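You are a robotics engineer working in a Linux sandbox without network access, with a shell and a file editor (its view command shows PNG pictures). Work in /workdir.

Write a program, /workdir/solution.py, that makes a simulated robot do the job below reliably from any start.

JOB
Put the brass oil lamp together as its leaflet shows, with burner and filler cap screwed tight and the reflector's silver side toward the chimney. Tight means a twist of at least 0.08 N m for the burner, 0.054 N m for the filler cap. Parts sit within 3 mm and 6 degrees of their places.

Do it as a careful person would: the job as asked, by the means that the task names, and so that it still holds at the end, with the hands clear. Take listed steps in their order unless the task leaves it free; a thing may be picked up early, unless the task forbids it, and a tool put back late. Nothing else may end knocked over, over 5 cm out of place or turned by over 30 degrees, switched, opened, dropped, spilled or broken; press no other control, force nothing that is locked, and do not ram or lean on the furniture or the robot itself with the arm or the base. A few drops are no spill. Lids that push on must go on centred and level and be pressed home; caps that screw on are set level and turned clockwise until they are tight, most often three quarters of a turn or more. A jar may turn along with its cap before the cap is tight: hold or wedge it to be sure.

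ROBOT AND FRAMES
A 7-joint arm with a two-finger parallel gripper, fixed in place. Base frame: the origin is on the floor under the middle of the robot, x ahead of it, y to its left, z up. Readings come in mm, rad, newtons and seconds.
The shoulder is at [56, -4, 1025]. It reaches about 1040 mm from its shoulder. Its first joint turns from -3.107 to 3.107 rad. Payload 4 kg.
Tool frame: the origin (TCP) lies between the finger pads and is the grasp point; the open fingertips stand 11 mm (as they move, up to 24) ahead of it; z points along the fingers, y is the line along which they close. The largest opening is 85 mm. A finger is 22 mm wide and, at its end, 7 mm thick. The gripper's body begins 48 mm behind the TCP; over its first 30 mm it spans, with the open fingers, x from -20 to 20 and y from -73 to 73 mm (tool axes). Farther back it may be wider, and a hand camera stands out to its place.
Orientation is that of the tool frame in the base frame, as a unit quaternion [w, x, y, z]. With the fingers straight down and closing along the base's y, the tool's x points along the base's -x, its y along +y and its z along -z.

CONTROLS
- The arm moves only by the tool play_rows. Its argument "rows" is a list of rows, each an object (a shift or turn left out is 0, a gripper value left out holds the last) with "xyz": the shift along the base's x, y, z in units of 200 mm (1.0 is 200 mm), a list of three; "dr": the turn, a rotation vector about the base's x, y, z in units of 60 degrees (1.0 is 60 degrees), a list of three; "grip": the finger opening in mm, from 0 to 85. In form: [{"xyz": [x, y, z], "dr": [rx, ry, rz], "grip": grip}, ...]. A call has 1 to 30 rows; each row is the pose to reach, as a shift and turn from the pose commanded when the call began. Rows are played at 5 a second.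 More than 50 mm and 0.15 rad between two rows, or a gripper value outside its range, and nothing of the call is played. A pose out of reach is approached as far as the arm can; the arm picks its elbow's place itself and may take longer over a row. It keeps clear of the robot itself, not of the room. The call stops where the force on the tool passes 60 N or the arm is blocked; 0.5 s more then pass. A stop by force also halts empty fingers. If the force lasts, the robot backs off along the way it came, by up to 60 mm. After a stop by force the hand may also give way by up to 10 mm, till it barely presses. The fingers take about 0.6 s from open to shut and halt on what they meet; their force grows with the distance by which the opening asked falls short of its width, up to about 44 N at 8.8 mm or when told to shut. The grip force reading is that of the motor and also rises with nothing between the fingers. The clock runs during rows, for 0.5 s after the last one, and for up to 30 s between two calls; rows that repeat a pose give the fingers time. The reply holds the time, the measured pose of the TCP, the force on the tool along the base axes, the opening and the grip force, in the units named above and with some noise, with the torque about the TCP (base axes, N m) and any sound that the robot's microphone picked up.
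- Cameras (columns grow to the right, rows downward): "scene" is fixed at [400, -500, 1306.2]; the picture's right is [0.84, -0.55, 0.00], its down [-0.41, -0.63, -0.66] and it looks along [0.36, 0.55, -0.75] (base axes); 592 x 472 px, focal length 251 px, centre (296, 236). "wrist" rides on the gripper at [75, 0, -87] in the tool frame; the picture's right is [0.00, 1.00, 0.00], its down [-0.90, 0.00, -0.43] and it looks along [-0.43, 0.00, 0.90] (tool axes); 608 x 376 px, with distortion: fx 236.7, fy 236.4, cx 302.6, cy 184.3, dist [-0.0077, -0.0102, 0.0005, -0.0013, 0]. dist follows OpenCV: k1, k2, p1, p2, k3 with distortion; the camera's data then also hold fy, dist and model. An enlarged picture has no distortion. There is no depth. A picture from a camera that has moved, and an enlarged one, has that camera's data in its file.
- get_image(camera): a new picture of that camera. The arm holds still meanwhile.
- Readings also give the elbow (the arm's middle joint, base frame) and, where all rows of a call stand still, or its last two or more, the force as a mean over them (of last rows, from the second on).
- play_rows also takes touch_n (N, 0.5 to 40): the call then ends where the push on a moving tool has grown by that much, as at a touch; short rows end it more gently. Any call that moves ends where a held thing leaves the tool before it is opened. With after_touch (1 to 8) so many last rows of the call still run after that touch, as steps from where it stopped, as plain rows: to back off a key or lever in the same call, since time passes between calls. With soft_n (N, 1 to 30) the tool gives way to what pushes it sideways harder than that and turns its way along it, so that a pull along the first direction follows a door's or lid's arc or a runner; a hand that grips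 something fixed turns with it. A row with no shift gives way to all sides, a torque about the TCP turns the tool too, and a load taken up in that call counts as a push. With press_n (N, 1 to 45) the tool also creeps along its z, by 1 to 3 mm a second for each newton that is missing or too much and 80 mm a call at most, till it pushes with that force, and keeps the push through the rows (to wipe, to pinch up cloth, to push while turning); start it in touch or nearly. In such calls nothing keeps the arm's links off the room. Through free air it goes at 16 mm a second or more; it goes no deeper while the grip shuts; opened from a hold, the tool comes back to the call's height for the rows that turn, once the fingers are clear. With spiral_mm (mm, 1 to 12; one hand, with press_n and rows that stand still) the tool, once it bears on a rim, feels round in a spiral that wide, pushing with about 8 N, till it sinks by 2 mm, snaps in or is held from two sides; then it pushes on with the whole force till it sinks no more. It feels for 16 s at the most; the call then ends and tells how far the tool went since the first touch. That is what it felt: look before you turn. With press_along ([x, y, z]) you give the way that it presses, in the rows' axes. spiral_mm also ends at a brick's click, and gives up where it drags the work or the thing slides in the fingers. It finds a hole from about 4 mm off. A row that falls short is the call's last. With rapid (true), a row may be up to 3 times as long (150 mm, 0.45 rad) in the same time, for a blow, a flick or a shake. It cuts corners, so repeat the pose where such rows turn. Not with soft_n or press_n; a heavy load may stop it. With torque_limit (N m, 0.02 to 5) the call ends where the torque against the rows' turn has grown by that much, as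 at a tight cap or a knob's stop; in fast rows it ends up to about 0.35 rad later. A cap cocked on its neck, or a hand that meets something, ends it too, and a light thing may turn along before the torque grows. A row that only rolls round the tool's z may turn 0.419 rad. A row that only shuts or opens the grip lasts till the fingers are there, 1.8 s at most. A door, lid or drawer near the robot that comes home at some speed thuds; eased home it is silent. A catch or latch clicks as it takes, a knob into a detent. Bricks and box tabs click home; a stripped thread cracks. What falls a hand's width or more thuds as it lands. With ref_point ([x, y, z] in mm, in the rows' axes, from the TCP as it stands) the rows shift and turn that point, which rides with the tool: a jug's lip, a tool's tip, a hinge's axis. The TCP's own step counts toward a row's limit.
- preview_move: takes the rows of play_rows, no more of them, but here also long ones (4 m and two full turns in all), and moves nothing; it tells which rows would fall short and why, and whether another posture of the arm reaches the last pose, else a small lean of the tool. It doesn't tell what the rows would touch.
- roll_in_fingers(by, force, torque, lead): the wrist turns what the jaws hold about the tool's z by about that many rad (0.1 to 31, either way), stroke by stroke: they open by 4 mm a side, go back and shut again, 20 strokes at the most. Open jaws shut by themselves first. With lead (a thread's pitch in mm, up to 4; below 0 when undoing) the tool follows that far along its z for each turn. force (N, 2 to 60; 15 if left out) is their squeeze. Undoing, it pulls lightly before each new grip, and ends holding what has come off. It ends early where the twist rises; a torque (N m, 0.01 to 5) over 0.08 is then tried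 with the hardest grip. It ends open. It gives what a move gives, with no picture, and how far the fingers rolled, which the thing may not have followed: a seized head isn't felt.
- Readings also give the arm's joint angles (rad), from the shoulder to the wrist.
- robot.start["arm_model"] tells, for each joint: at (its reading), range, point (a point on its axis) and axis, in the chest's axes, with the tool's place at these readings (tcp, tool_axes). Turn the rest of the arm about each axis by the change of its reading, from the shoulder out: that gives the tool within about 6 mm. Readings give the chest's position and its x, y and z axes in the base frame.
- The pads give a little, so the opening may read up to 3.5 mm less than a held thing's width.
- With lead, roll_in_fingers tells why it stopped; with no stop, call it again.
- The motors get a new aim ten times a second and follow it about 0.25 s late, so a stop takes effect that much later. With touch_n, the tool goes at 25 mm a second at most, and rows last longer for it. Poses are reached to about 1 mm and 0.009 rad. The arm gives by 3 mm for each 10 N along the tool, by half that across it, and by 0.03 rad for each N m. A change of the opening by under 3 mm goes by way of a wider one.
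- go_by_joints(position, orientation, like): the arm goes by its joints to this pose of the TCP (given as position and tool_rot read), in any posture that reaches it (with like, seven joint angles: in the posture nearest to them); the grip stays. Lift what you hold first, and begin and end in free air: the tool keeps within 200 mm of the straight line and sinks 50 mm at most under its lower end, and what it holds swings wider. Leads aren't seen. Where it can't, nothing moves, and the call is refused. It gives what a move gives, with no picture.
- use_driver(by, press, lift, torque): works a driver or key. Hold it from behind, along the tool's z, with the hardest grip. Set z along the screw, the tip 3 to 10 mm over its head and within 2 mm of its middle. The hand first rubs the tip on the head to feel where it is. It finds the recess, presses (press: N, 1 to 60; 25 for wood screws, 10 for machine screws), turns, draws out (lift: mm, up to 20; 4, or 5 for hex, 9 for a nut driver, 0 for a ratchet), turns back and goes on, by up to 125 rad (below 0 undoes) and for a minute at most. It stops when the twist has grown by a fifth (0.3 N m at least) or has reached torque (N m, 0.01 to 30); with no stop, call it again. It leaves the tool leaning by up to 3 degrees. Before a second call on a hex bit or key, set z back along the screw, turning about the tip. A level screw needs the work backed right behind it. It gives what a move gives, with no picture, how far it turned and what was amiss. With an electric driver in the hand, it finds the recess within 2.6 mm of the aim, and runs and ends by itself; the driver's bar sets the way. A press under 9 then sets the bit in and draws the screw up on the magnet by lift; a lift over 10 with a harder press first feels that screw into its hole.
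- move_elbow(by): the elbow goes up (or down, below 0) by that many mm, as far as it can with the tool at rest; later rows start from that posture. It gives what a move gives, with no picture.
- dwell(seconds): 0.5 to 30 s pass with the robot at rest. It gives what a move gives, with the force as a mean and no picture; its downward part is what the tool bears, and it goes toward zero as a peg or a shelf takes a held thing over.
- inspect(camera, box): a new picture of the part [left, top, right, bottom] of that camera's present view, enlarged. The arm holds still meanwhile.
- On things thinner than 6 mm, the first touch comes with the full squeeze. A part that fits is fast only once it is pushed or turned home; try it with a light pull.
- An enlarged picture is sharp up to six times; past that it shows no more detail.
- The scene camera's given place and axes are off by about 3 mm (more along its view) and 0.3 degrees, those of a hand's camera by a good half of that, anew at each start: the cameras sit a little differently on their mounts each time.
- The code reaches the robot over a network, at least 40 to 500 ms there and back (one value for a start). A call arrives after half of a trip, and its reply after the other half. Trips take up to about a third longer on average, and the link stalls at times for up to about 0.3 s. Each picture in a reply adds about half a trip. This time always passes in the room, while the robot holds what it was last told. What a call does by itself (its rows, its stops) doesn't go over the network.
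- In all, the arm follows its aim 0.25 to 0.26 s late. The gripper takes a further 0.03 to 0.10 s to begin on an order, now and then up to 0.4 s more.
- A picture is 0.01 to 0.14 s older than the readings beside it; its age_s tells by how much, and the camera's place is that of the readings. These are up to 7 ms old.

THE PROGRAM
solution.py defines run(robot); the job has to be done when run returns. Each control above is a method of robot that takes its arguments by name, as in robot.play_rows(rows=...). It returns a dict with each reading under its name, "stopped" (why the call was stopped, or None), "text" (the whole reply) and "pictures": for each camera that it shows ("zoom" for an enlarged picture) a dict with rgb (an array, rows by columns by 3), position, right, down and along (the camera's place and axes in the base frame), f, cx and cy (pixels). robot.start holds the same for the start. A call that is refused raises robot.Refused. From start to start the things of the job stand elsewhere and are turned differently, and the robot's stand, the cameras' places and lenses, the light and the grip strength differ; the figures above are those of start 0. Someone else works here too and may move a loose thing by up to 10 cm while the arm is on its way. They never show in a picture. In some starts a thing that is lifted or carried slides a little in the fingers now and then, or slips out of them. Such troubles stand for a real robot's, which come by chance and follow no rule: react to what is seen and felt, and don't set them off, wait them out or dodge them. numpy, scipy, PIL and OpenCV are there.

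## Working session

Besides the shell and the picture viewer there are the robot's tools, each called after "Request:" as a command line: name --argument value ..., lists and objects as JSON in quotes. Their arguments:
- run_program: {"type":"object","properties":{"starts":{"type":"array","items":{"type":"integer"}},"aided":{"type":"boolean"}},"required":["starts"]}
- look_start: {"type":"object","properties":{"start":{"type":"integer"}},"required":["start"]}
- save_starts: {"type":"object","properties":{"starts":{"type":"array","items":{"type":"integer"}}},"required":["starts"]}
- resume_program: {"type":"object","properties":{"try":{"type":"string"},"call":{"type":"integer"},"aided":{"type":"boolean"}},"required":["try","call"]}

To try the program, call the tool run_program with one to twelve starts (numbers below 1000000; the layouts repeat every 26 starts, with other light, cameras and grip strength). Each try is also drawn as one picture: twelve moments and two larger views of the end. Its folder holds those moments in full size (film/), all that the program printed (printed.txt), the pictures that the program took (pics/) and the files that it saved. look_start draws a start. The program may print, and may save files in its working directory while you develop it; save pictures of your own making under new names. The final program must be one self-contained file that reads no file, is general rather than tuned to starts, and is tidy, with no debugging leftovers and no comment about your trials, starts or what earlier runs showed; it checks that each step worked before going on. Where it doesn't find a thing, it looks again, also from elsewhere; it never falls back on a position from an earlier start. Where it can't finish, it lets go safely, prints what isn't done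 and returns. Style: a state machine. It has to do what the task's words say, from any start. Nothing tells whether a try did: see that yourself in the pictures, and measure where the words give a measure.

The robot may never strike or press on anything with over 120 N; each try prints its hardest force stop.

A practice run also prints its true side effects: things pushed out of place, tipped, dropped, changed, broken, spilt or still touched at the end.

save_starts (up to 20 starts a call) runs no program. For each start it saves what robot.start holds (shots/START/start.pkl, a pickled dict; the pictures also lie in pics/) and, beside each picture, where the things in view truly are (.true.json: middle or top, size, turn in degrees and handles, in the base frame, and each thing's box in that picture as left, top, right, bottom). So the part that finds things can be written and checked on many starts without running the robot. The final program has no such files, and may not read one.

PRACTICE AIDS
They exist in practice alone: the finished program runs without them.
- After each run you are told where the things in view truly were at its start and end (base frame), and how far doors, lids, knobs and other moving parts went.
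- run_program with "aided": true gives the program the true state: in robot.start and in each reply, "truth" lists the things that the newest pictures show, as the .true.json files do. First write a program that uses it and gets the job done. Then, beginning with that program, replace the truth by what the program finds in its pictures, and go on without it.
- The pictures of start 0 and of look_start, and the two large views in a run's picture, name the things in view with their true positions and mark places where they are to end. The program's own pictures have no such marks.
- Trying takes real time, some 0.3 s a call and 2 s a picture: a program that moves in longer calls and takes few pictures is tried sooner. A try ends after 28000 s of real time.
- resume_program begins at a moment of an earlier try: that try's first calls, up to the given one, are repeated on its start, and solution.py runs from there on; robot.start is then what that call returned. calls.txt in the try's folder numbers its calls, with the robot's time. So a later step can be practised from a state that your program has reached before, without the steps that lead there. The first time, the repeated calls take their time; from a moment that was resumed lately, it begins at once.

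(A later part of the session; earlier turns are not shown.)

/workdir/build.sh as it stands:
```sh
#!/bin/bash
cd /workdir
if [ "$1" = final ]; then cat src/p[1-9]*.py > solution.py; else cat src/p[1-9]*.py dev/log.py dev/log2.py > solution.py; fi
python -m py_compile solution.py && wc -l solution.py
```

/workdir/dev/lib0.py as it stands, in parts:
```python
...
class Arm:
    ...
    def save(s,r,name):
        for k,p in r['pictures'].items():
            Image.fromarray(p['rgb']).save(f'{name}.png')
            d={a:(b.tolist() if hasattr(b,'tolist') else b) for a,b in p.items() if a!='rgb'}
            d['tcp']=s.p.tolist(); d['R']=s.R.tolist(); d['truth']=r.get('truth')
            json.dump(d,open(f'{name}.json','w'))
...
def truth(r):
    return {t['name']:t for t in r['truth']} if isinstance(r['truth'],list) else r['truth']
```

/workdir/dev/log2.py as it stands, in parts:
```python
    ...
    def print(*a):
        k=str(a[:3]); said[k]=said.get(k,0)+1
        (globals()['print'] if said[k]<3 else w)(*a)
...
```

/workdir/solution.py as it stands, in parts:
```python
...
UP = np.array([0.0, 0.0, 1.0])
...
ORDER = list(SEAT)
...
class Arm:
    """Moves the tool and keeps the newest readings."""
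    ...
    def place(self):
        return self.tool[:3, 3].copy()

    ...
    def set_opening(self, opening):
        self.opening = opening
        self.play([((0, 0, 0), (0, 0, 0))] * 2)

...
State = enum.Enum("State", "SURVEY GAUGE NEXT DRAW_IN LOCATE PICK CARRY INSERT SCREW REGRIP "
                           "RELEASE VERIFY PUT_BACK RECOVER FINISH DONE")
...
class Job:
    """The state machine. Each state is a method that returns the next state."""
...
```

Request:
run_program --starts '[26,29,31,35,36,37,38,39,40,41,30,34]'

```text
start 26: the program ran to its end; ended at 768 s after 290 calls; force stops 0; side effects: none; picture: runs/032_start26/film.png
truly, at the start (base frame, mm): lamp base middle [659.0, -172.0, 777.0], turned -73.0 degrees; round wick middle [630.0, 26.0, 767.0], turned -94.0 degrees; flame dome middle [583.0, -472.0, 757.0], turned 56.0 degrees; round reflector middle [680.0, 23.0, 803.0], turned -94.0 degrees; glass chimney middle [641.0, -304.0, 822.0], turned -102.0 degrees; filler cap middle [661.0, -370.0, 747.0], turned -9.0 degrees; burner middle [565.0, 30.0, 775.0], turned -94.0 degrees
truly, at the end (base frame, mm): lamp base middle [659.0, -172.0, 777.0], turned -74.0 degrees; round wick middle [659.0, -172.0, 832.0], turned 88.0 degrees; flame dome middle [659.0, -172.0, 844.0], turned 88.0 degrees; round reflector middle [699.0, -161.0, 855.0], turned -74.0 degrees; glass chimney middle [659.0, -173.0, 910.0], turned -116.0 degrees; filler cap middle [637.0, -137.0, 803.0], turned 142.0 degrees; burner middle [659.0, -172.0, 820.0], turned -153.0 degrees; lamp parts block middle [624.0, 27.0, 751.0], turned -94.0 degrees; oil lamp leaflet middle [939.0, -235.0, 873.0], turned -93.0 degrees
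truly, parts that move: brown mailer left inner wall turns from 90 (shut) to 0 (open) degrees: -0 at the start, -0 to -0 on the way, -0 at the end; brown mailer left wall top turns from 90 (shut) to 0 (open) degrees: -0 at the start, -0 to -0 on the way, -0 at the end; brown mailer left front ear turns from 90 (shut) to 0 (open) degrees: -0 at the start, -0 to -0 on the way, -0 at the end; brown mailer left outer wall turns from 90 (shut) to 0 (open) degrees: -0 at the start, -0 to -0 on the way, -0 at the end; brown mailer left back ear turns from 90 (shut) to 0 (open) degrees: 0 at the start, 0 to 0 on the way, 0 at the end; brown mailer left lid wing turns from 90 (shut) to 0 (open) degrees: 0 at the start, 0 to 0 on the way, 0 at the end; brown mailer front wall turns from 90 (shut) to 0 (open) degrees: 0 at the start, 0 to 0 on the way, 0 at the end
The lamp is assembled.

start 29: the program ran to its end; ended at 752 s after 323 calls; force stops 0; side effects: none; picture: runs/032_start29/film.png
truly, at the start (base frame, mm): lamp base middle [708.0, -51.0, 777.0], turned -89.0 degrees; round wick middle [579.0, 90.0, 767.0], turned -101.0 degrees; flame dome middle [589.0, -12.0, 757.0], turned 73.0 degrees; round reflector middle [628.0, 81.0, 803.0], turned -101.0 degrees; glass chimney middle [666.0, -221.0, 822.0], turned -124.0 degrees; filler cap middle [666.0, -335.0, 747.0], turned 112.0 degrees; burner middle [731.0, 67.0, 762.0], turned -95.0 degrees; lamp parts block middle [574.0, 91.0, 751.0], turned -101.0 degrees
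truly, at the end (base frame, mm): lamp base middle [695.0, -49.0, 777.0], turned -89.0 degrees; round wick middle [696.0, -49.0, 832.0], turned 111.0 degrees; flame dome middle [695.0, -49.0, 844.0], turned 59.0 degrees; round reflector middle [736.0, -48.0, 855.0], turned -89.0 degrees; glass chimney middle [695.0, -49.0, 910.0], turned -167.0 degrees; filler cap middle [682.0, -10.0, 803.0], turned -51.0 degrees; burner middle [695.0, -49.0, 820.0], turned -153.0 degrees; oil lamp leaflet middle [925.0, -47.0, 873.0], turned -84.0 degrees; lamp parts block middle [571.0, 92.0, 751.0], turned -101.0 degrees
truly, parts that move: brown mailer left inner wall turns from 90 (shut) to 0 (open) degrees: -0 at the start, -0 to -0 on the way, -0 at the end; brown mailer left wall top turns from 90 (shut) to 0 (open) degrees: -0 at the start, -0 to -0 on the way, -0 at the end; brown mailer left outer wall turns from 90 (shut) to 0 (open) degrees: -0 at the start, -0 to -0 on the way, -0 at the end; brown mailer left back ear turns from 90 (shut) to 0 (open) degrees: 0 at the start, 0 to 0 on the way, 0 at the end; brown mailer left front ear turns from 90 (shut) to 0 (open) degrees: -0 at the start, -0 to -0 on the way, -0 at the end; brown mailer left lid wing turns from 90 (shut) to 0 (open) degrees: 0 at the start, 0 to 0 on the way, 0 at the end; brown mailer back wall turns from 90 (shut) to 0 (open) degrees: -0 at the start, -0 to -0 on the way, -0 at the end; brown mailer lid turns from 90 (shut) to 0 (open) degrees: -0 at the start, -0 to -0 on the way, -0 at the end
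The lamp is assembled.

start 31: the program ran to its end; ended at 765 s after 313 calls; force stops 0; side effects: none; picture: runs/032_start31/film.png
truly, at the start (base frame, mm): lamp base middle [535.0, 57.0, 777.0], turned 126.0 degrees; round wick middle [521.0, 211.0, 767.0], turned -82.0 degrees; flame dome middle [534.0, -190.0, 757.0], turned -2.0 degrees; round reflector middle [571.0, 218.0, 803.0], turned -82.0 degrees; glass chimney middle [648.0, -125.0, 822.0], turned 131.0 degrees; filler cap middle [528.0, -65.0, 747.0], turned -64.0 degrees; burner middle [441.0, -136.0, 762.0], turned 93.0 degrees; brown mailer left front ear middle [461.0, -455.0, 741.0], turned to -0.0 degrees (shut 90.0, open 0.0); brown mailer left inner wall middle [530.0, -394.0, 741.0], turned to -0.0 degrees (shut 90.0, open 0.0); brown mailer left wall top middle [530.0, -420.0, 741.0], turned to -0.0 degrees (shut 90.0, open 0.0); brown mailer left outer wall middle [530.0, -447.0, 741.0], turned to -0.0 degrees (shut 90.0, open 0.0); brown mailer front wall middle [460.0, -550.0, 741.0], turned to 0.0 degrees (shut 90.0, open 0.0); painted rose tin middle [640.0, -295.0, 751.0], turned 0.0 degrees; brown mailer left back ear middle [599.0, -455.0, 741.0], turned to 0.0 degrees (shut 90.0, open 0.0); brown mailer middle [530.0, -550.0, 741.0], turned -90.0 degrees
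truly, at the end (base frame, mm): lamp base middle [537.0, 57.0, 777.0], turned 126.0 degrees; round wick middle [537.0, 57.0, 832.0], turned 119.0 degrees; flame dome middle [536.0, 57.0, 844.0], turned 20.0 degrees; round reflector middle [503.0, 33.0, 855.0], turned 126.0 degrees; glass chimney middle [537.0, 57.0, 910.0], turned 147.0 degrees; filler cap middle [570.0, 32.0, 803.0], turned 59.0 degrees; burner middle [537.0, 57.0, 820.0], turned 68.0 degrees; lamp parts block middle [516.0, 210.0, 751.0], turned -82.0 degrees; oil lamp leaflet middle [845.0, -11.0, 873.0], turned -101.0 degrees
truly, parts that move: brown mailer left front ear turns from 90 (shut) to 0 (open) degrees: -0 at the start, -0 to -0 on the way, -0 at the end; brown mailer left inner wall turns from 90 (shut) to 0 (open) degrees: -0 at the start, -0 to -0 on the way, -0 at the end; brown mailer left wall top turns from 90 (shut) to 0 (open) degrees: -0 at the start, -0 to -0 on the way, -0 at the end; brown mailer left outer wall turns from 90 (shut) to 0 (open) degrees: -0 at the start, -0 to -0 on the way, -0 at the end; brown mailer front wall turns from 90 (shut) to 0 (open) degrees: 0 at the start, 0 to 0 on the way, 0 at the end; brown mailer left back ear turns from 90 (shut) to 0 (open) degrees: 0 at the start, 0 to 0 on the way, 0 at the end; brown mailer left lid wing turns from 90 (shut) to 0 (open) degrees: 0 at the start, 0 to 0 on the way, 0 at the end; brown mailer back wall turns from 90 (shut) to 0 (open) degrees: -0 at the start, -0 to -0 on the way, -0 at the end
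The lamp is assembled.

start 35: the program ran to its end; ended at 765 s after 318 calls; force stops 0; side effects: none; picture: runs/032_start35/film.png
truly, at the start (base frame, mm): lamp base middle [745.0, -89.0, 777.0], turned -112.0 degrees; round wick middle [664.0, 174.0, 767.0], turned -88.0 degrees; flame dome middle [700.0, 62.0, 757.0], turned -121.0 degrees; round reflector middle [714.0, 176.0, 803.0], turned -88.0 degrees; glass chimney middle [572.0, -108.0, 822.0], turned -2.0 degrees; filler cap middle [593.0, -336.0, 747.0], turned -30.0 degrees; burner middle [565.0, 55.0, 762.0], turned 120.0 degrees; lamp parts block middle [659.0, 174.0, 751.0], turned -88.0 degrees
truly, at the end (base frame, mm): lamp base middle [696.0, -77.0, 777.0], turned -107.0 degrees; round wick middle [696.0, -77.0, 832.0], turned 107.0 degrees; flame dome middle [697.0, -76.0, 844.0], turned -137.0 degrees; round reflector middle [736.0, -88.0, 855.0], turned -107.0 degrees; glass chimney middle [696.0, -76.0, 910.0], turned 57.0 degrees; filler cap middle [696.0, -35.0, 803.0], turned 135.0 degrees; burner middle [696.0, -77.0, 820.0], turned 61.0 degrees; oil lamp leaflet middle [968.0, -9.0, 873.0], turned -97.0 degrees; lamp parts block middle [658.0, 174.0, 751.0], turned -88.0 degrees; painted rose tin middle [740.0, -345.0, 751.0], turned 0.0 degrees
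truly, parts that move: brown mailer left inner wall turns from 90 (shut) to 0 (open) degrees: -0 at the start, -0 to -0 on the way, -0 at the end; brown mailer left wall top turns from 90 (shut) to 0 (open) degrees: -0 at the start, -0 to -0 on the way, -0 at the end; brown mailer left outer wall turns from 90 (shut) to 0 (open) degrees: -0 at the start, -0 to -0 on the way, -0 at the end; brown mailer left front ear turns from 90 (shut) to 0 (open) degrees: -0 at the start, -0 to -0 on the way, -0 at the end; brown mailer left back ear turns from 90 (shut) to 0 (open) degrees: 0 at the start, 0 to 0 on the way, 0 at the end; brown mailer left lid wing turns from 90 (shut) to 0 (open) degrees: 0 at the start, 0 to 0 on the way, 0 at the end; brown mailer front wall turns from 90 (shut) to 0 (open) degrees: 0 at the start, 0 to 0 on the way, 0 at the end
The lamp is assembled.

start 36: the program ran to its end; ended at 718 s after 325 calls; force stops 0; side effects: none; picture: runs/032_start36/film.png
truly, at the start (base frame, mm): lamp base middle [734.0, 0.0, 777.0], turned -84.0 degrees; round wick middle [660.0, 125.0, 767.0], turned -88.0 degrees; flame dome middle [720.0, -130.0, 757.0], turned -63.0 degrees; round reflector middle [710.0, 127.0, 803.0], turned -88.0 degrees; glass chimney middle [627.0, -136.0, 822.0], turned 161.0 degrees; filler cap middle [754.0, -228.0, 747.0], turned -64.0 degrees; burner middle [782.0, 159.0, 762.0], turned -87.0 degrees; lamp parts block middle [655.0, 125.0, 751.0], turned -88.0 degrees
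truly, at the end (base frame, mm): lamp base middle [695.0, 0.0, 777.0], turned -85.0 degrees; round wick middle [696.0, -1.0, 832.0], turned 112.0 degrees; flame dome middle [696.0, 0.0, 844.0], turned -43.0 degrees; round reflector middle [736.0, 4.0, 855.0], turned -85.0 degrees; glass chimney middle [696.0, 1.0, 910.0], turned 136.0 degrees; filler cap middle [680.0, 39.0, 803.0], turned -116.0 degrees; burner middle [695.0, 0.0, 820.0], turned 22.0 degrees; lamp parts block middle [654.0, 125.0, 751.0], turned -88.0 degrees; oil lamp leaflet middle [971.0, -28.0, 873.0], turned -93.0 degrees
truly, parts that move: brown mailer left inner wall turns from 90 (shut) to 0 (open) degrees: -0 at the start, -0 to -0 on the way, -0 at the end; brown mailer left wall top turns from 90 (shut) to 0 (open) degrees: -0 at the start, -0 to -0 on the way, -0 at the end; brown mailer left front ear turns from 90 (shut) to 0 (open) degrees: -0 at the start, -0 to -0 on the way, -0 at the end; brown mailer left outer wall turns from 90 (shut) to 0 (open) degrees: -0 at the start, -0 to -0 on the way, -0 at the end; brown mailer left back ear turns from 90 (shut) to 0 (open) degrees: 0 at the start, 0 to 0 on the way, 0 at the end; brown mailer front wall turns from 90 (shut) to 0 (open) degrees: 0 at the start, 0 to 0 on the way, 0 at the end; brown mailer back wall turns from 90 (shut) to 0 (open) degrees: -0 at the start, -0 to -0 on the way, -0 at the end; brown mailer left lid wing turns from 90 (shut) to 0 (open) degrees: 0 at the start, 0 to 0 on the way, 0 at the end
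The lamp is assembled.

start 37: the program ran to its end; ended at 739 s after 306 calls; force stops 0; side effects: none; picture: runs/032_start37/film.png
truly, at the start (base frame, mm): lamp base middle [712.0, -86.0, 777.0], turned -148.0 degrees; round wick middle [611.0, 114.0, 767.0], turned -93.0 degrees; flame dome middle [564.0, -161.0, 757.0], turned 83.0 degrees; round reflector middle [661.0, 111.0, 803.0], turned -93.0 degrees; glass chimney middle [575.0, -404.0, 822.0], turned -91.0 degrees; filler cap middle [519.0, 34.0, 747.0], turned -18.0 degrees; burner middle [501.0, -28.0, 762.0], turned -8.0 degrees; brown mailer left front ear middle [511.0, -555.0, 741.0], turned to -0.0 degrees (shut 90.0, open 0.0); brown mailer left inner wall middle [580.0, -494.0, 741.0], turned to -0.0 degrees (shut 90.0, open 0.0)
truly, at the end (base frame, mm): lamp base middle [713.0, -86.0, 777.0], turned -150.0 degrees; round wick middle [713.0, -86.0, 832.0], turned 102.0 degrees; flame dome middle [713.0, -86.0, 844.0], turned 99.0 degrees; round reflector middle [733.0, -122.0, 855.0], turned -150.0 degrees; glass chimney middle [712.0, -86.0, 910.0], turned -47.0 degrees; filler cap middle [741.0, -56.0, 803.0], turned 12.0 degrees; burner middle [713.0, -86.0, 820.0], turned -113.0 degrees; oil lamp leaflet middle [942.0, -91.0, 873.0], turned -80.0 degrees; lamp parts block middle [605.0, 114.0, 751.0], turned -94.0 degrees
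truly, parts that move: brown mailer left front ear turns from 90 (shut) to 0 (open) degrees: -0 at the start, -0 to -0 on the way, -0 at the end; brown mailer left inner wall turns from 90 (shut) to 0 (open) degrees: -0 at the start, -0 to -0 on the way, -0 at the end; brown mailer left outer wall turns from 90 (shut) to 0 (open) degrees: -0 at the start, -0 to -0 on the way, -0 at the end; brown mailer left back ear turns from 90 (shut) to 0 (open) degrees: 0 at the start, 0 to 0 on the way, 0 at the end; brown mailer left lid wing turns from 90 (shut) to 0 (open) degrees: 0 at the start, 0 to 0 on the way, 0 at the end; brown mailer left wall top turns from 90 (shut) to 0 (open) degrees: -0 at the start, -0 to -0 on the way, -0 at the end; brown mailer front wall turns from 90 (shut) to 0 (open) degrees: 0 at the start, 0 to 0 on the way, 0 at the end; brown mailer back wall turns from 90 (shut) to 0 (open) degrees: -0 at the start, -0 to -0 on the way, -0 at the end
The lamp is assembled.

start 38: the program ran to its end; ended at 666 s after 303 calls; force stops 0; side effects: none; picture: runs/032_start38/film.png
truly, at the start (base frame, mm): lamp base middle [690.0, -125.0, 777.0], turned -177.0 degrees; round wick middle [553.0, 18.0, 767.0], turned -101.0 degrees; flame dome middle [548.0, -200.0, 757.0], turned 154.0 degrees; round reflector middle [602.0, 8.0, 803.0], turned -101.0 degrees; glass chimney middle [593.0, -403.0, 822.0], turned -137.0 degrees; filler cap middle [617.0, -228.0, 747.0], turned -14.0 degrees; burner middle [699.0, 41.0, 762.0], turned 90.0 degrees; lamp parts block middle [548.0, 18.0, 751.0], turned -101.0 degrees
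truly, at the end (base frame, mm): lamp base middle [691.0, -125.0, 777.0], turned -178.0 degrees; round wick middle [691.0, -124.0, 832.0], turned 97.0 degrees; flame dome middle [691.0, -124.0, 844.0], turned 155.0 degrees; round reflector middle [693.0, -166.0, 855.0], turned -178.0 degrees; glass chimney middle [691.0, -123.0, 910.0], turned -119.0 degrees; filler cap middle [731.0, -111.0, 803.0], turned 152.0 degrees; burner middle [691.0, -125.0, 820.0], turned 32.0 degrees; oil lamp leaflet middle [919.0, -205.0, 873.0], turned -104.0 degrees; lamp parts block middle [545.0, 19.0, 751.0], turned -101.0 degrees
truly, parts that move: brown mailer left inner wall turns from 90 (shut) to 0 (open) degrees: -0 at the start, -0 to -0 on the way, -0 at the end; brown mailer left outer wall turns from 90 (shut) to 0 (open) degrees: -0 at the start, -0 to -0 on the way, -0 at the end; brown mailer left lid wing turns from 90 (shut) to 0 (open) degrees: 0 at the start, 0 to 0 on the way, 0 at the end; brown mailer back wall turns from 90 (shut) to 0 (open) degrees: -0 at the start, -0 to -0 on the way, -0 at the end; brown mailer front wall turns from 90 (shut) to 0 (open) degrees: 0 at the start, 0 to 0 on the way, 0 at the end; brown mailer lid turns from 90 (shut) to 0 (open) degrees: -0 at the start, -0 to -0 on the way, -0 at the end
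The lamp is assembled.

start 39: the program ran to its end; ended at 899 s after 383 calls; force stops 0; side effects: none; picture: runs/032_start39/film.png
truly, at the start (base frame, mm): lamp base middle [582.0, -42.0, 777.0], turned -12.0 degrees; round wick middle [655.0, 107.0, 767.0], turned -76.0 degrees; flame dome middle [699.0, -63.0, 757.0], turned -159.0 degrees; round reflector middle [704.0, 120.0, 803.0], turned -76.0 degrees; glass chimney middle [735.0, -157.0, 822.0], turned 128.0 degrees; filler cap middle [568.0, -162.0, 747.0], turned -89.0 degrees; burner middle [560.0, 165.0, 760.0], turned 32.0 degrees
truly, at the end (base frame, mm): lamp base middle [583.0, -42.0, 777.0], turned -12.0 degrees; round wick middle [583.0, -42.0, 832.0], turned 64.0 degrees; flame dome middle [584.0, -42.0, 844.0], turned -141.0 degrees; round reflector middle [592.0, -2.0, 855.0], turned -12.0 degrees; glass chimney middle [583.0, -42.0, 910.0], turned 146.0 degrees; filler cap middle [541.0, -45.0, 803.0], turned 108.0 degrees; burner middle [583.0, -42.0, 820.0], turned 61.0 degrees; lamp parts block middle [650.0, 105.0, 751.0], turned -75.0 degrees; oil lamp leaflet middle [945.0, -33.0, 873.0], turned -91.0 degrees
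truly, parts that move: brown mailer left inner wall turns from 90 (shut) to 0 (open) degrees: -0 at the start, -0 to -0 on the way, -0 at the end; brown mailer left wall top turns from 90 (shut) to 0 (open) degrees: -0 at the start, -0 to -0 on the way, -0 at the end; brown mailer left outer wall turns from 90 (shut) to 0 (open) degrees: -0 at the start, -0 to -0 on the way, -0 at the end; brown mailer left back ear turns from 90 (shut) to 0 (open) degrees: 0 at the start, 0 to 0 on the way, 0 at the end; brown mailer left front ear turns from 90 (shut) to 0 (open) degrees: -0 at the start, -0 to -0 on the way, -0 at the end; brown mailer left lid wing turns from 90 (shut) to 0 (open) degrees: 0 at the start, 0 to 0 on the way, 0 at the end; brown mailer front wall turns from 90 (shut) to 0 (open) degrees: 0 at the start, 0 to 0 on the way, 0 at the end
The lamp is assembled.

start 40: the program ran to its end; ended at 1065 s after 446 calls; force stops 0; side effects: none; picture: runs/032_start40/film.png
truly, at the start (base frame, mm): lamp base middle [718.0, 12.0, 777.0], turned -152.0 degrees; flame dome middle [594.0, -222.0, 757.0], turned -128.0 degrees; round reflector middle [724.0, 169.0, 803.0], turned -119.0 degrees; glass chimney middle [560.0, -59.0, 822.0], turned -162.0 degrees; filler cap middle [661.0, -277.0, 747.0], turned 169.0 degrees; burner middle [573.0, 175.0, 762.0], turned -172.0 degrees; lamp parts block middle [676.0, 196.0, 751.0], turned -119.0 degrees
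truly, at the end (base frame, mm): lamp base middle [717.0, 14.0, 777.0], turned -152.0 degrees; flame dome middle [717.0, 14.0, 844.0], turned -100.0 degrees; round reflector middle [721.0, 173.0, 766.0], turned -133.0 degrees; glass chimney middle [560.0, -59.0, 822.0], turned -162.0 degrees; filler cap middle [747.0, 43.0, 803.0], turned -89.0 degrees; burner middle [717.0, 14.0, 820.0], turned 37.0 degrees; lamp parts block middle [676.0, 196.0, 751.0], turned -119.0 degrees
truly, parts that move: brown mailer left inner wall turns from 90 (shut) to 0 (open) degrees: -0 at the start, -0 to -0 on the way, -0 at the end; brown mailer left wall top turns from 90 (shut) to 0 (open) degrees: -0 at the start, -0 to -0 on the way, -0 at the end; brown mailer left outer wall turns from 90 (shut) to 0 (open) degrees: -0 at the start, -0 to -0 on the way, -0 at the end; brown mailer left front ear turns from 90 (shut) to 0 (open) degrees: -0 at the start, -0 to -0 on the way, -0 at the end; brown mailer left back ear turns from 90 (shut) to 0 (open) degrees: 0 at the start, 0 to 0 on the way, 0 at the end; brown mailer front wall turns from 90 (shut) to 0 (open) degrees: 0 at the start, 0 to 0 on the way, 0 at the end; brown mailer left lid wing turns from 90 (shut) to 0 (open) degrees: 0 at the start, 0 to 0 on the way, 0 at the end; brown mailer back wall turns from 90 (shut) to 0 (open) degrees: -0 at the start, -0 to -0 on the way, -0 at the end
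Not done: reflector, chimney (the reflector was not found).

start 41: the program ran to its end; ended at 743 s after 327 calls; force stops 0; side effects: none; picture: runs/032_start41/film.png
truly, at the start (base frame, mm): lamp base middle [544.0, -12.0, 777.0], turned -83.0 degrees; round wick middle [502.0, 168.0, 767.0], turned -91.0 degrees; flame dome middle [676.0, -118.0, 757.0], turned -105.0 degrees; round reflector middle [552.0, 167.0, 803.0], turned -91.0 degrees; glass chimney middle [622.0, -253.0, 822.0], turned 127.0 degrees; filler cap middle [598.0, -143.0, 747.0], turned -145.0 degrees; burner middle [654.0, 152.0, 762.0], turned -128.0 degrees; lamp parts block middle [497.0, 168.0, 751.0], turned -91.0 degrees
truly, at the end (base frame, mm): lamp base middle [545.0, -12.0, 777.0], turned -84.0 degrees; round wick middle [545.0, -12.0, 832.0], turned 107.0 degrees; flame dome middle [545.0, -12.0, 844.0], turned -70.0 degrees; round reflector middle [588.0, -7.0, 855.0], turned -84.0 degrees; glass chimney middle [544.0, -11.0, 910.0], turned 147.0 degrees; filler cap middle [529.0, 27.0, 803.0], turned -113.0 degrees; burner middle [545.0, -12.0, 820.0], turned 177.0 degrees; lamp parts block middle [497.0, 168.0, 751.0], turned -91.0 degrees
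truly, parts that move: brown mailer left inner wall turns from 90 (shut) to 0 (open) degrees: -0 at the start, -0 to -0 on the way, -0 at the end; brown mailer left wall top turns from 90 (shut) to 0 (open) degrees: -0 at the start, -0 to -0 on the way, -0 at the end; brown mailer left back ear turns from 90 (shut) to 0 (open) degrees: 0 at the start, 0 to 0 on the way, 0 at the end; brown mailer left outer wall turns from 90 (shut) to 0 (open) degrees: -0 at the start, -0 to -0 on the way, -0 at the end; brown mailer left lid wing turns from 90 (shut) to 0 (open) degrees: 0 at the start, 0 to 0 on the way, 0 at the end; brown mailer left front ear turns from 90 (shut) to 0 (open) degrees: -0 at the start, -0 to -0 on the way, -0 at the end; brown mailer front wall turns from 90 (shut) to 0 (open) degrees: 0 at the start, 0 to 0 on the way, 0 at the end; brown mailer back wall turns from 90 (shut) to 0 (open) degrees: -0 at the start, -0 to -0 on the way, -0 at the end
The lamp is assembled.

start 30: the program ran to its end; ended at 775 s after 325 calls; force stops 0; side effects: none; picture: runs/032_start30/film.png
truly, at the start (base frame, mm): lamp base middle [678.0, -66.0, 777.0], turned 12.0 degrees; round wick middle [610.0, 118.0, 767.0], turned -68.0 degrees; flame dome middle [563.0, -25.0, 757.0], turned 86.0 degrees; round reflector middle [657.0, 137.0, 803.0], turned -68.0 degrees; glass chimney middle [593.0, -203.0, 822.0], turned -132.0 degrees; filler cap middle [480.0, -344.0, 747.0], turned 77.0 degrees; burner middle [493.0, -175.0, 762.0], turned 89.0 degrees; lamp parts block middle [605.0, 116.0, 751.0], turned -68.0 degrees; oil lamp leaflet middle [894.0, -114.0, 873.0], turned -82.0 degrees; painted rose tin middle [690.0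, -345.0, 751.0], turned 0.0 degrees
truly, at the end (base frame, mm): lamp base middle [678.0, -66.0, 777.0], turned 12.0 degrees; round wick middle [678.0, -67.0, 832.0], turned 78.0 degrees; flame dome middle [678.0, -66.0, 844.0], turned 81.0 degrees; round reflector middle [670.0, -26.0, 855.0], turned 12.0 degrees; glass chimney middle [678.0, -66.0, 910.0], turned -136.0 degrees; filler cap middle [642.0, -86.0, 803.0], turned -167.0 degrees; burner middle [678.0, -66.0, 820.0], turned -5.0 degrees; oil lamp leaflet middle [894.0, -114.0, 873.0], turned -82.0 degrees; lamp parts block middle [604.0, 116.0, 751.0], turned -68.0 degrees; painted rose tin middle [690.0, -345.0, 751.0], turned 0.0 degrees
truly, parts that move: brown mailer left inner wall turns from 90 (shut) to 0 (open) degrees: -0 at the start, -0 to -0 on the way, -0 at the end; brown mailer left wall top turns from 90 (shut) to 0 (open) degrees: -0 at the start, -0 to -0 on the way, -0 at the end; brown mailer left outer wall turns from 90 (shut) to 0 (open) degrees: -0 at the start, -0 to -0 on the way, -0 at the end; brown mailer left back ear turns from 90 (shut) to 0 (open) degrees: 0 at the start, 0 to 0 on the way, 0 at the end; brown mailer left front ear turns from 90 (shut) to 0 (open) degrees: -0 at the start, -0 to -0 on the way, -0 at the end; brown mailer left lid wing turns from 90 (shut) to 0 (open) degrees: 0 at the start, 0 to 0 on the way, 0 at the end; brown mailer front wall turns from 90 (shut) to 0 (open) degrees: 0 at the start, 0 to 0 on the way, 0 at the end
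The lamp is assembled.

start 34: the program ran to its end; ended at 659 s after 302 calls; force stops 0; side effects: none; picture: runs/032_start34/film.png
truly, at the start (base frame, mm): lamp base middle [683.0, -118.0, 777.0], turned -121.0 degrees; round wick middle [619.0, 73.0, 767.0], turned -83.0 degrees; flame dome middle [655.0, -300.0, 757.0], turned 118.0 degrees; round reflector middle [669.0, 79.0, 803.0], turned -83.0 degrees; glass chimney middle [746.0, -338.0, 822.0], turned -147.0 degrees; filler cap middle [538.0, -41.0, 747.0], turned 67.0 degrees; burner middle [525.0, -185.0, 762.0], turned -94.0 degrees; lamp parts block middle [614.0, 73.0, 751.0], turned -83.0 degrees; blender jug middle [910.0, 385.0, 1153.0], turned 90.0 degrees; blender middle [910.0, 360.0, 975.0], turned 90.0 degrees
truly, at the end (base frame, mm): lamp base middle [685.0, -117.0, 777.0], turned -121.0 degrees; round wick middle [685.0, -117.0, 832.0], turned 96.0 degrees; flame dome middle [685.0, -116.0, 844.0], turned 71.0 degrees; round reflector middle [720.0, -138.0, 855.0], turned -121.0 degrees; glass chimney middle [685.0, -117.0, 910.0], turned -111.0 degrees; filler cap middle [695.0, -77.0, 803.0], turned -171.0 degrees; burner middle [685.0, -117.0, 820.0], turned -155.0 degrees; lamp parts block middle [614.0, 73.0, 751.0], turned -83.0 degrees; oil lamp leaflet middle [950.0, -146.0, 873.0], turned -86.0 degrees
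truly, parts that move: brown mailer left inner wall turns from 90 (shut) to 0 (open) degrees: -0 at the start, -0 to -0 on the way, -0 at the end; brown mailer left wall top turns from 90 (shut) to 0 (open) degrees: -0 at the start, -0 to -0 on the way, -0 at the end; brown mailer left outer wall turns from 90 (shut) to 0 (open) degrees: -0 at the start, -0 to -0 on the way, -0 at the end; brown mailer left front ear turns from 90 (shut) to 0 (open) degrees: -0 at the start, -0 to -0 on the way, -0 at the end; brown mailer left back ear turns from 90 (shut) to 0 (open) degrees: 0 at the start, 0 to 0 on the way, 0 at the end; brown mailer left lid wing turns from 90 (shut) to 0 (open) degrees: 0 at the start, 0 to 0 on the way, 0 at the end; brown mailer lid turns from 90 (shut) to 0 (open) degrees: -0 at the start, -0 to -0 on the way, -0 at the end
The lamp is assembled.
```

View /workdir/runs/032_start40/film.png

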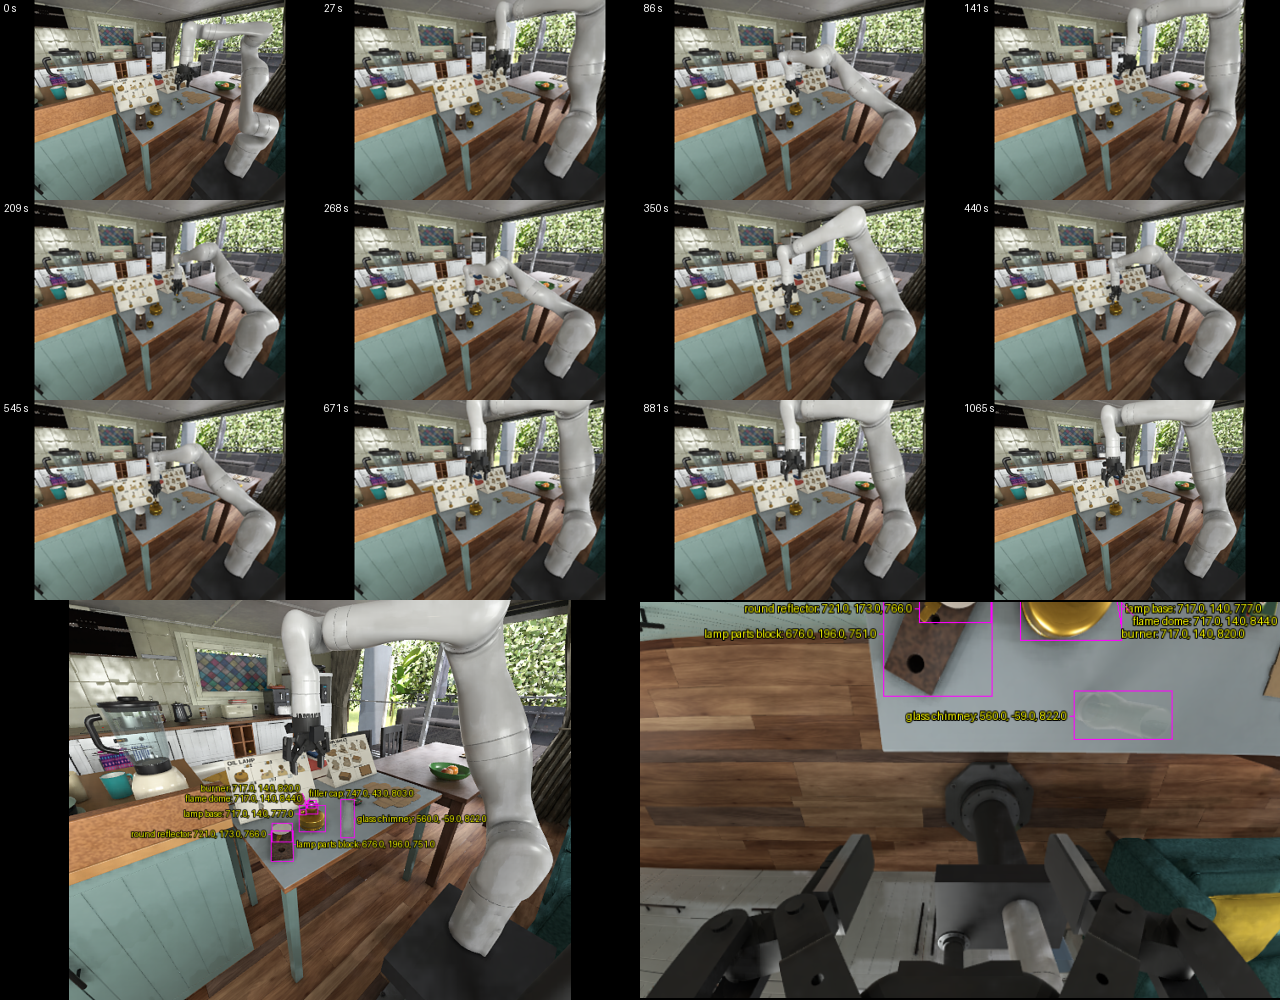

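```bash
cd /workdir; ls runs/032_start40 runs/032_start40/film; ls runs/032_start40/pics | tr '\n' ' ' | cut -c1-3000; sed -n '235,300p' runs/032_start40/calls.txt | tr '\n' ';'
```

```text
runs/032_start40:
calls.txt
film
film.png
pics
printed.txt
solution.py

runs/032_start40/film:
00_0s.png
01_27s.png
02_86s.png
03_141s.png
04_209s.png
05_268s.png
06_350s.png
07_440s.png
08_545s.png
09_671s.png
10_881s.png
11_1065s.png
000_scene.json 000_scene.png 000_wrist.json 000_wrist.png 004_zoom.json 004_zoom.png 006_zoom.json 006_zoom.png 009_zoom.json 009_zoom.png 011_zoom.json 011_zoom.png 015_zoom.json 015_zoom.png 018_zoom.json 018_zoom.png 021_zoom.json 021_zoom.png 023_zoom.json 023_zoom.png 028_zoom.json 028_zoom.png 032_zoom.json 032_zoom.png 036_zoom.json 036_zoom.png 040_zoom.json 040_zoom.png 047_zoom.json 047_zoom.png 053_zoom.json 053_zoom.png 055_zoom.json 055_zoom.png 057_zoom.json 057_zoom.png 061_zoom.json 061_zoom.png 064_zoom.json 064_zoom.png 067_zoom.json 067_zoom.png 069_zoom.json 069_zoom.png 072_zoom.json 072_zoom.png 078_zoom.json 078_zoom.png 084_zoom.json 084_zoom.png 092_zoom.json 092_zoom.png 093_zoom.json 093_zoom.png 094_zoom.json 094_zoom.png 110_zoom.json 110_zoom.png 122_zoom.json 122_zoom.png 138_zoom.json 138_zoom.png 158_zoom.json 158_zoom.png 160_zoom.json 160_zoom.png 166_zoom.json 166_zoom.png 173_zoom.json 173_zoom.png 182_zoom.json 182_zoom.png 183_zoom.json 183_zoom.png 184_zoom.json 184_zoom.png 196_zoom.json 196_zoom.png 210_zoom.json 210_zoom.png 224_zoom.json 224_zoom.png 239_zoom.json 239_zoom.png 241_zoom.json 241_zoom.png 247_zoom.json 247_zoom.png 251_zoom.json 251_zoom.png 258_zoom.json 258_zoom.png 259_zoom.json 259_zoom.png 260_zoom.json 260_zoom.png 269_zoom.json 269_zoom.png 271_zoom.json 271_zoom.png 277_zoom.json 277_zoom.png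 281_zoom.json 281_zoom.png 287_zoom.json 287_zoom.png 288_zoom.json 288_zoom.png 289_zoom.json 289_zoom.png 299_zoom.json 299_zoom.png 301_zoom.json 301_zoom.png 306_zoom.json 306_zoom.png 309_zoom.json 309_zoom.png 322_zoom.json 322_zoom.png 324_zoom.json 324_zoom.png 326_zoom.json 326_zoom.png 328_zoom.json 328_zoom.png 331_zoom.json 331_zoom.png 333_zoom.json 333_zoom.png 336_zoom.json 336_zoom.png 339_zoom.json 339_zoom.png 347_zoom.json 347_zoom.png 349_zoom.json 349_zoom.png 351_zoom.json 351_zoom.png 353_zoom.json 353_zoom.png 356_zoom.json 356_zoom.png 359_zoom.json 359_zoom.png 361_zoom.json 361_zoom.png 364_zoom.json 364_zoom.png 373_zoom.json 373_zoom.png 375_zoom.json 375_zoom.png 377_zoom.json 377_zoom.png 379_zoom.json 379_zoom.png 382_zoom.json 382_zoom.png 385_zoom.json 385_zoom.png 387_zoom.json 387_zoom.png 389_zoom.json 389_zoom.png 397_zoom.json 397_zoom.png 399_zoom.json 399_zoom.png 401_zoom.json 401_zoom.png 403_zoom.json 403_zoom.png 406_zoom.json 406_zoom.png 408_zoom.json 408_zoom.png 410_zoom.json 410_zoom.png 412_zoom.json 412_zoom.png 421_zoom.json 421_zoom.png 423_zoom.json 423_zoom.png 425_zoom.json 425_zoom.png 428_zoom.json 428_zoom.png 431_zoom.json 431_zoom.png 433_zoom.json 433_zoom.png 435_zoom.json 435_zoom.png 437_zoom.json 437_zoom.png 445_zoom.json 445_zoom.png 447_zoom.json 447_zoom.png 449_zoom.json 449_zoom.png 452_zoom.json 452_zoom.png 455_zoom.json 455_zoom.png 457_zoom.json 457_zoom.png 459_zoom.json 459_zoom.png 462_zoom.json 462_zoom.png 470_zoom.json 470_zoom.png 472_zoom.json 472_zoom.png 474_zoom.json 474_zoom.png 476_zoom.json 476_zoom.png
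235 558.5 s play_rows;236 558.6 s inspect;237 563.7 s play_rows;238 563.8 s inspect;239 566.4 s play_rows;240 568.2 s play_rows;241 572.4 s play_rows;242 574.6 s play_rows;243 574.6 s inspect;244 577.6 s play_rows;245 579.6 s play_rows;246 580.6 s play_rows;247 580.7 s inspect;248 582.9 s dwell;249 584.1 s play_rows;250 585.7 s play_rows;251 588.4 s play_rows;252 592.0 s play_rows;253 592.0 s inspect;254 592.5 s inspect;255 592.7 s inspect;256 597.1 s play_rows;257 598.1 s play_rows;258 602.6 s play_rows;259 603.8 s play_rows;260 605.2 s play_rows;261 606.4 s play_rows;262 607.4 s play_rows;263 610.6 s play_rows;264 610.7 s inspect;265 615.7 s play_rows;266 615.8 s inspect;267 618.7 s play_rows;268 620.5 s play_rows;269 622.9 s play_rows;270 623.9 s play_rows;271 624.0 s inspect;272 627.0 s play_rows;273 630.0 s play_rows;274 630.1 s inspect;275 632.5 s dwell;276 633.9 s play_rows;277 635.5 s play_rows;278 637.5 s dwell;279 639.8 s play_rows;280 641.0 s play_rows;281 642.6 s play_rows;282 644.0 s play_rows;283 646.3 s play_rows;284 650.1 s play_rows;285 651.0 s go_by_joints;286 651.1 s inspect;287 653.6 s play_rows;288 653.8 s inspect;289 656.2 s play_rows;290 656.3 s inspect;291 658.7 s play_rows;292 658.8 s inspect;293 659.9 s play_rows;294 662.2 s play_rows;295 662.3 s inspect;296 664.8 s play_rows;297 664.9 s inspect;298 665.9 s play_rows;299 668.5 s play_rows;300 668.6 s inspect;
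```

```bash
cd /workdir && python - <<'E'
from PIL import Image
ims=[Image.open(f'runs/032_start40/pics/{n}_zoom.png') for n in ('306','309','326','328')]
w,h=ims[0].size; m=Image.new('RGB',(2*w,2*h))
for k,i in enumerate(ims): m.paste(i,((k%2)*w,(k//2)*h))
m.save('m.png'); print(w,h)
E
cat runs/032_start40/pics/328_zoom.json
```

```text
608 378
{"position": [649.0, -349.8, 1219.3], "right": [0.0013, -1.0, -0.003], "down": [-0.9829, -0.0017, 0.1843], "along": [-0.1843, 0.0026, -0.9829], "f": 417.3, "cx": 300.8, "cy": 306.9, "age_s": 0.022}
```

View /workdir/m.png

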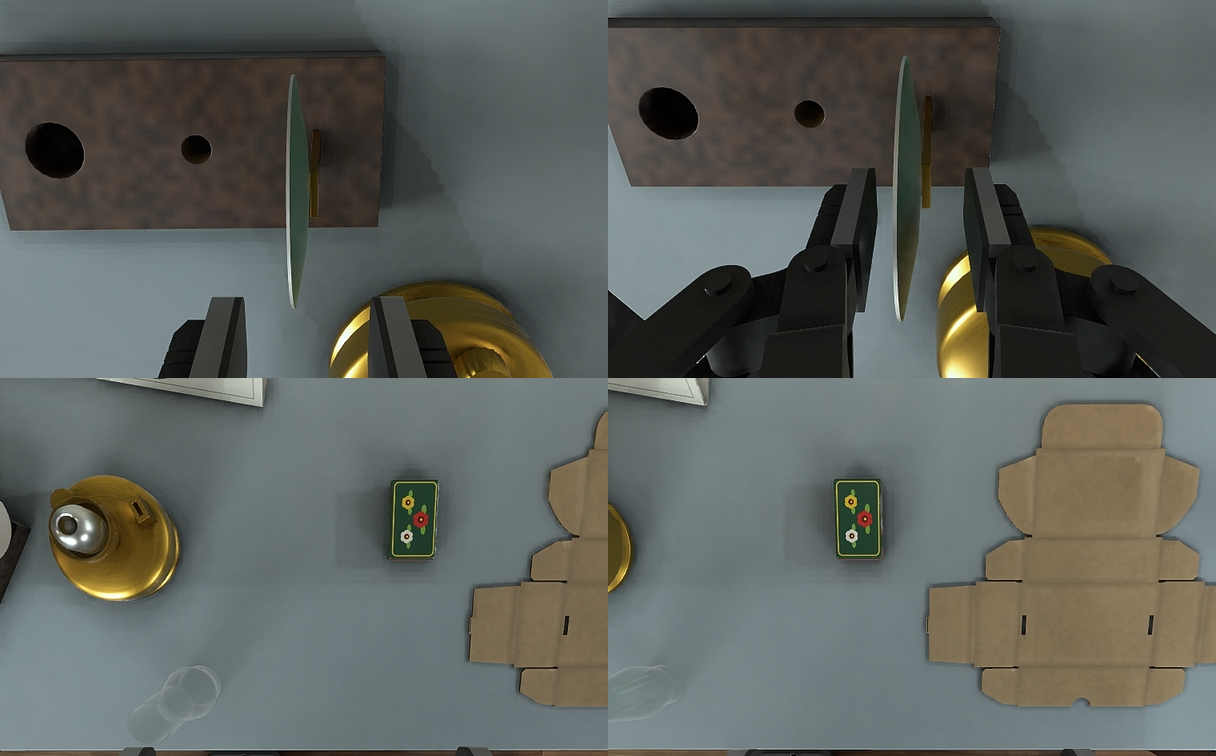

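```bash
cd /workdir && python - <<'E'
from PIL import Image
ims=[Image.open(f'runs/032_start40/pics/{n}_zoom.png') for n in ('322','324','339','347')]
w,h=ims[0].size; m=Image.new('RGB',(2*w,2*h))
for k,i in enumerate(ims): m.paste(i,((k%2)*w,(k//2)*h))
m.save('m.png'); print(w,h)
E
```

```text
608 378
```

View /workdir/m.png

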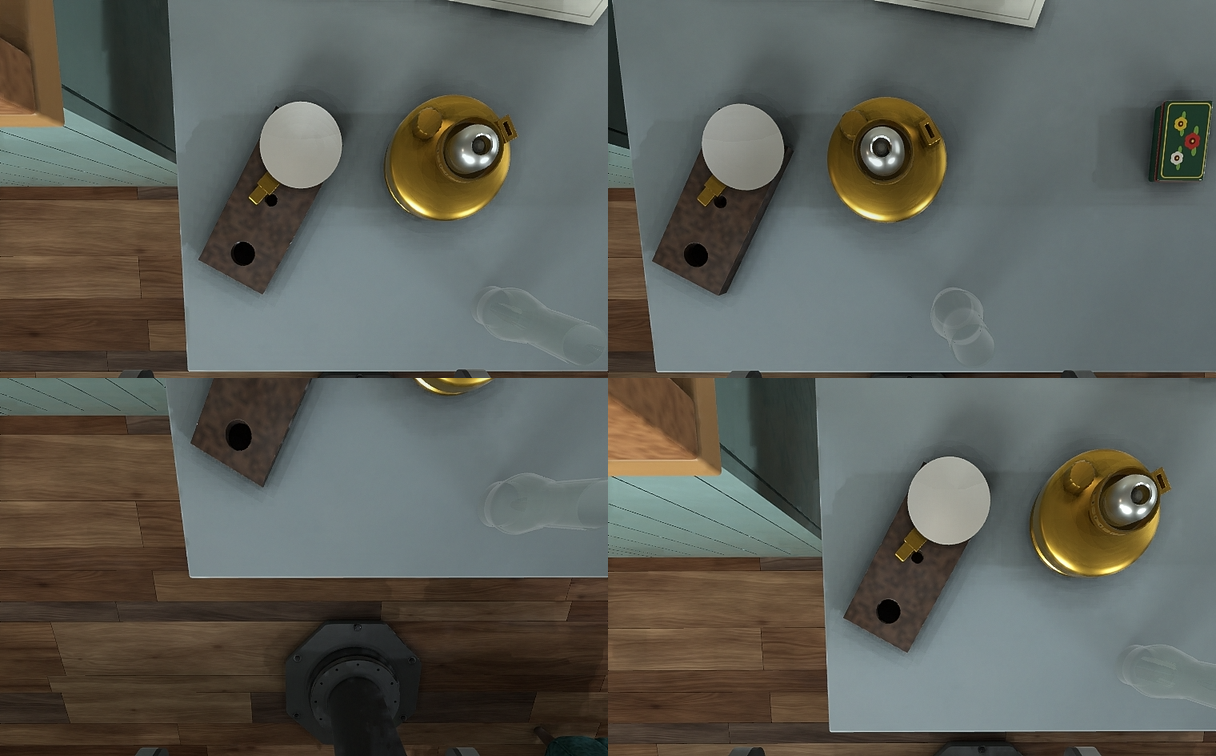

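```bash
cd /workdir && cat > dev/drop.py <<'E'


# ---- practice only: lets each listed part fall once during its first carry
def _drops(parts):
    import os
    rng=np.random.default_rng(int.from_bytes(os.urandom(4),'little')); todo={p:int(rng.integers(2)) for p in parts}
    follow=Arm.follow
    def _follow(self,tools):
        n=self.held
        if n in todo and LOG.tag.startswith('CARRY') and len(tools)>2:
            if todo[n]: todo[n]-=1; return follow(self,tools)
            del todo[n]; k=int(rng.integers(1,len(tools))); follow(self,tools[:k])
            self.held=None; z=self.place[2]; self.set_opening(min(85.0,self.gap+8)); self.robot.dwell(seconds=2); self.set_opening(0.0); self.held=n
            t=LOG.truth.get(n); print('DROP',n,'from',np.round(self.place),'now',t and (t['centre'],t['tilt']))
            return follow(self,tools[k:])
        return follow(self,tools)
    Arm.follow=_follow
    finish=Job.finish
    def _finish(self):
        if self.part not in self.world.on_lamp and self.part in ('cap','wick','dome','reflector') and not self.arm.held:
            print('GAVE UP',self.part,self.trouble); ORDER.remove(self.part); self.steps=0; return State.NEXT
        return finish(self)
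    Job.finish=_finish
E
./build.sh && cat dev/drop.py >> solution.py && echo "_drops(['cap','burner','wick','dome','chimney'])" >> solution.py && python -m py_compile solution.py
```

```text
1803 solution.py
```

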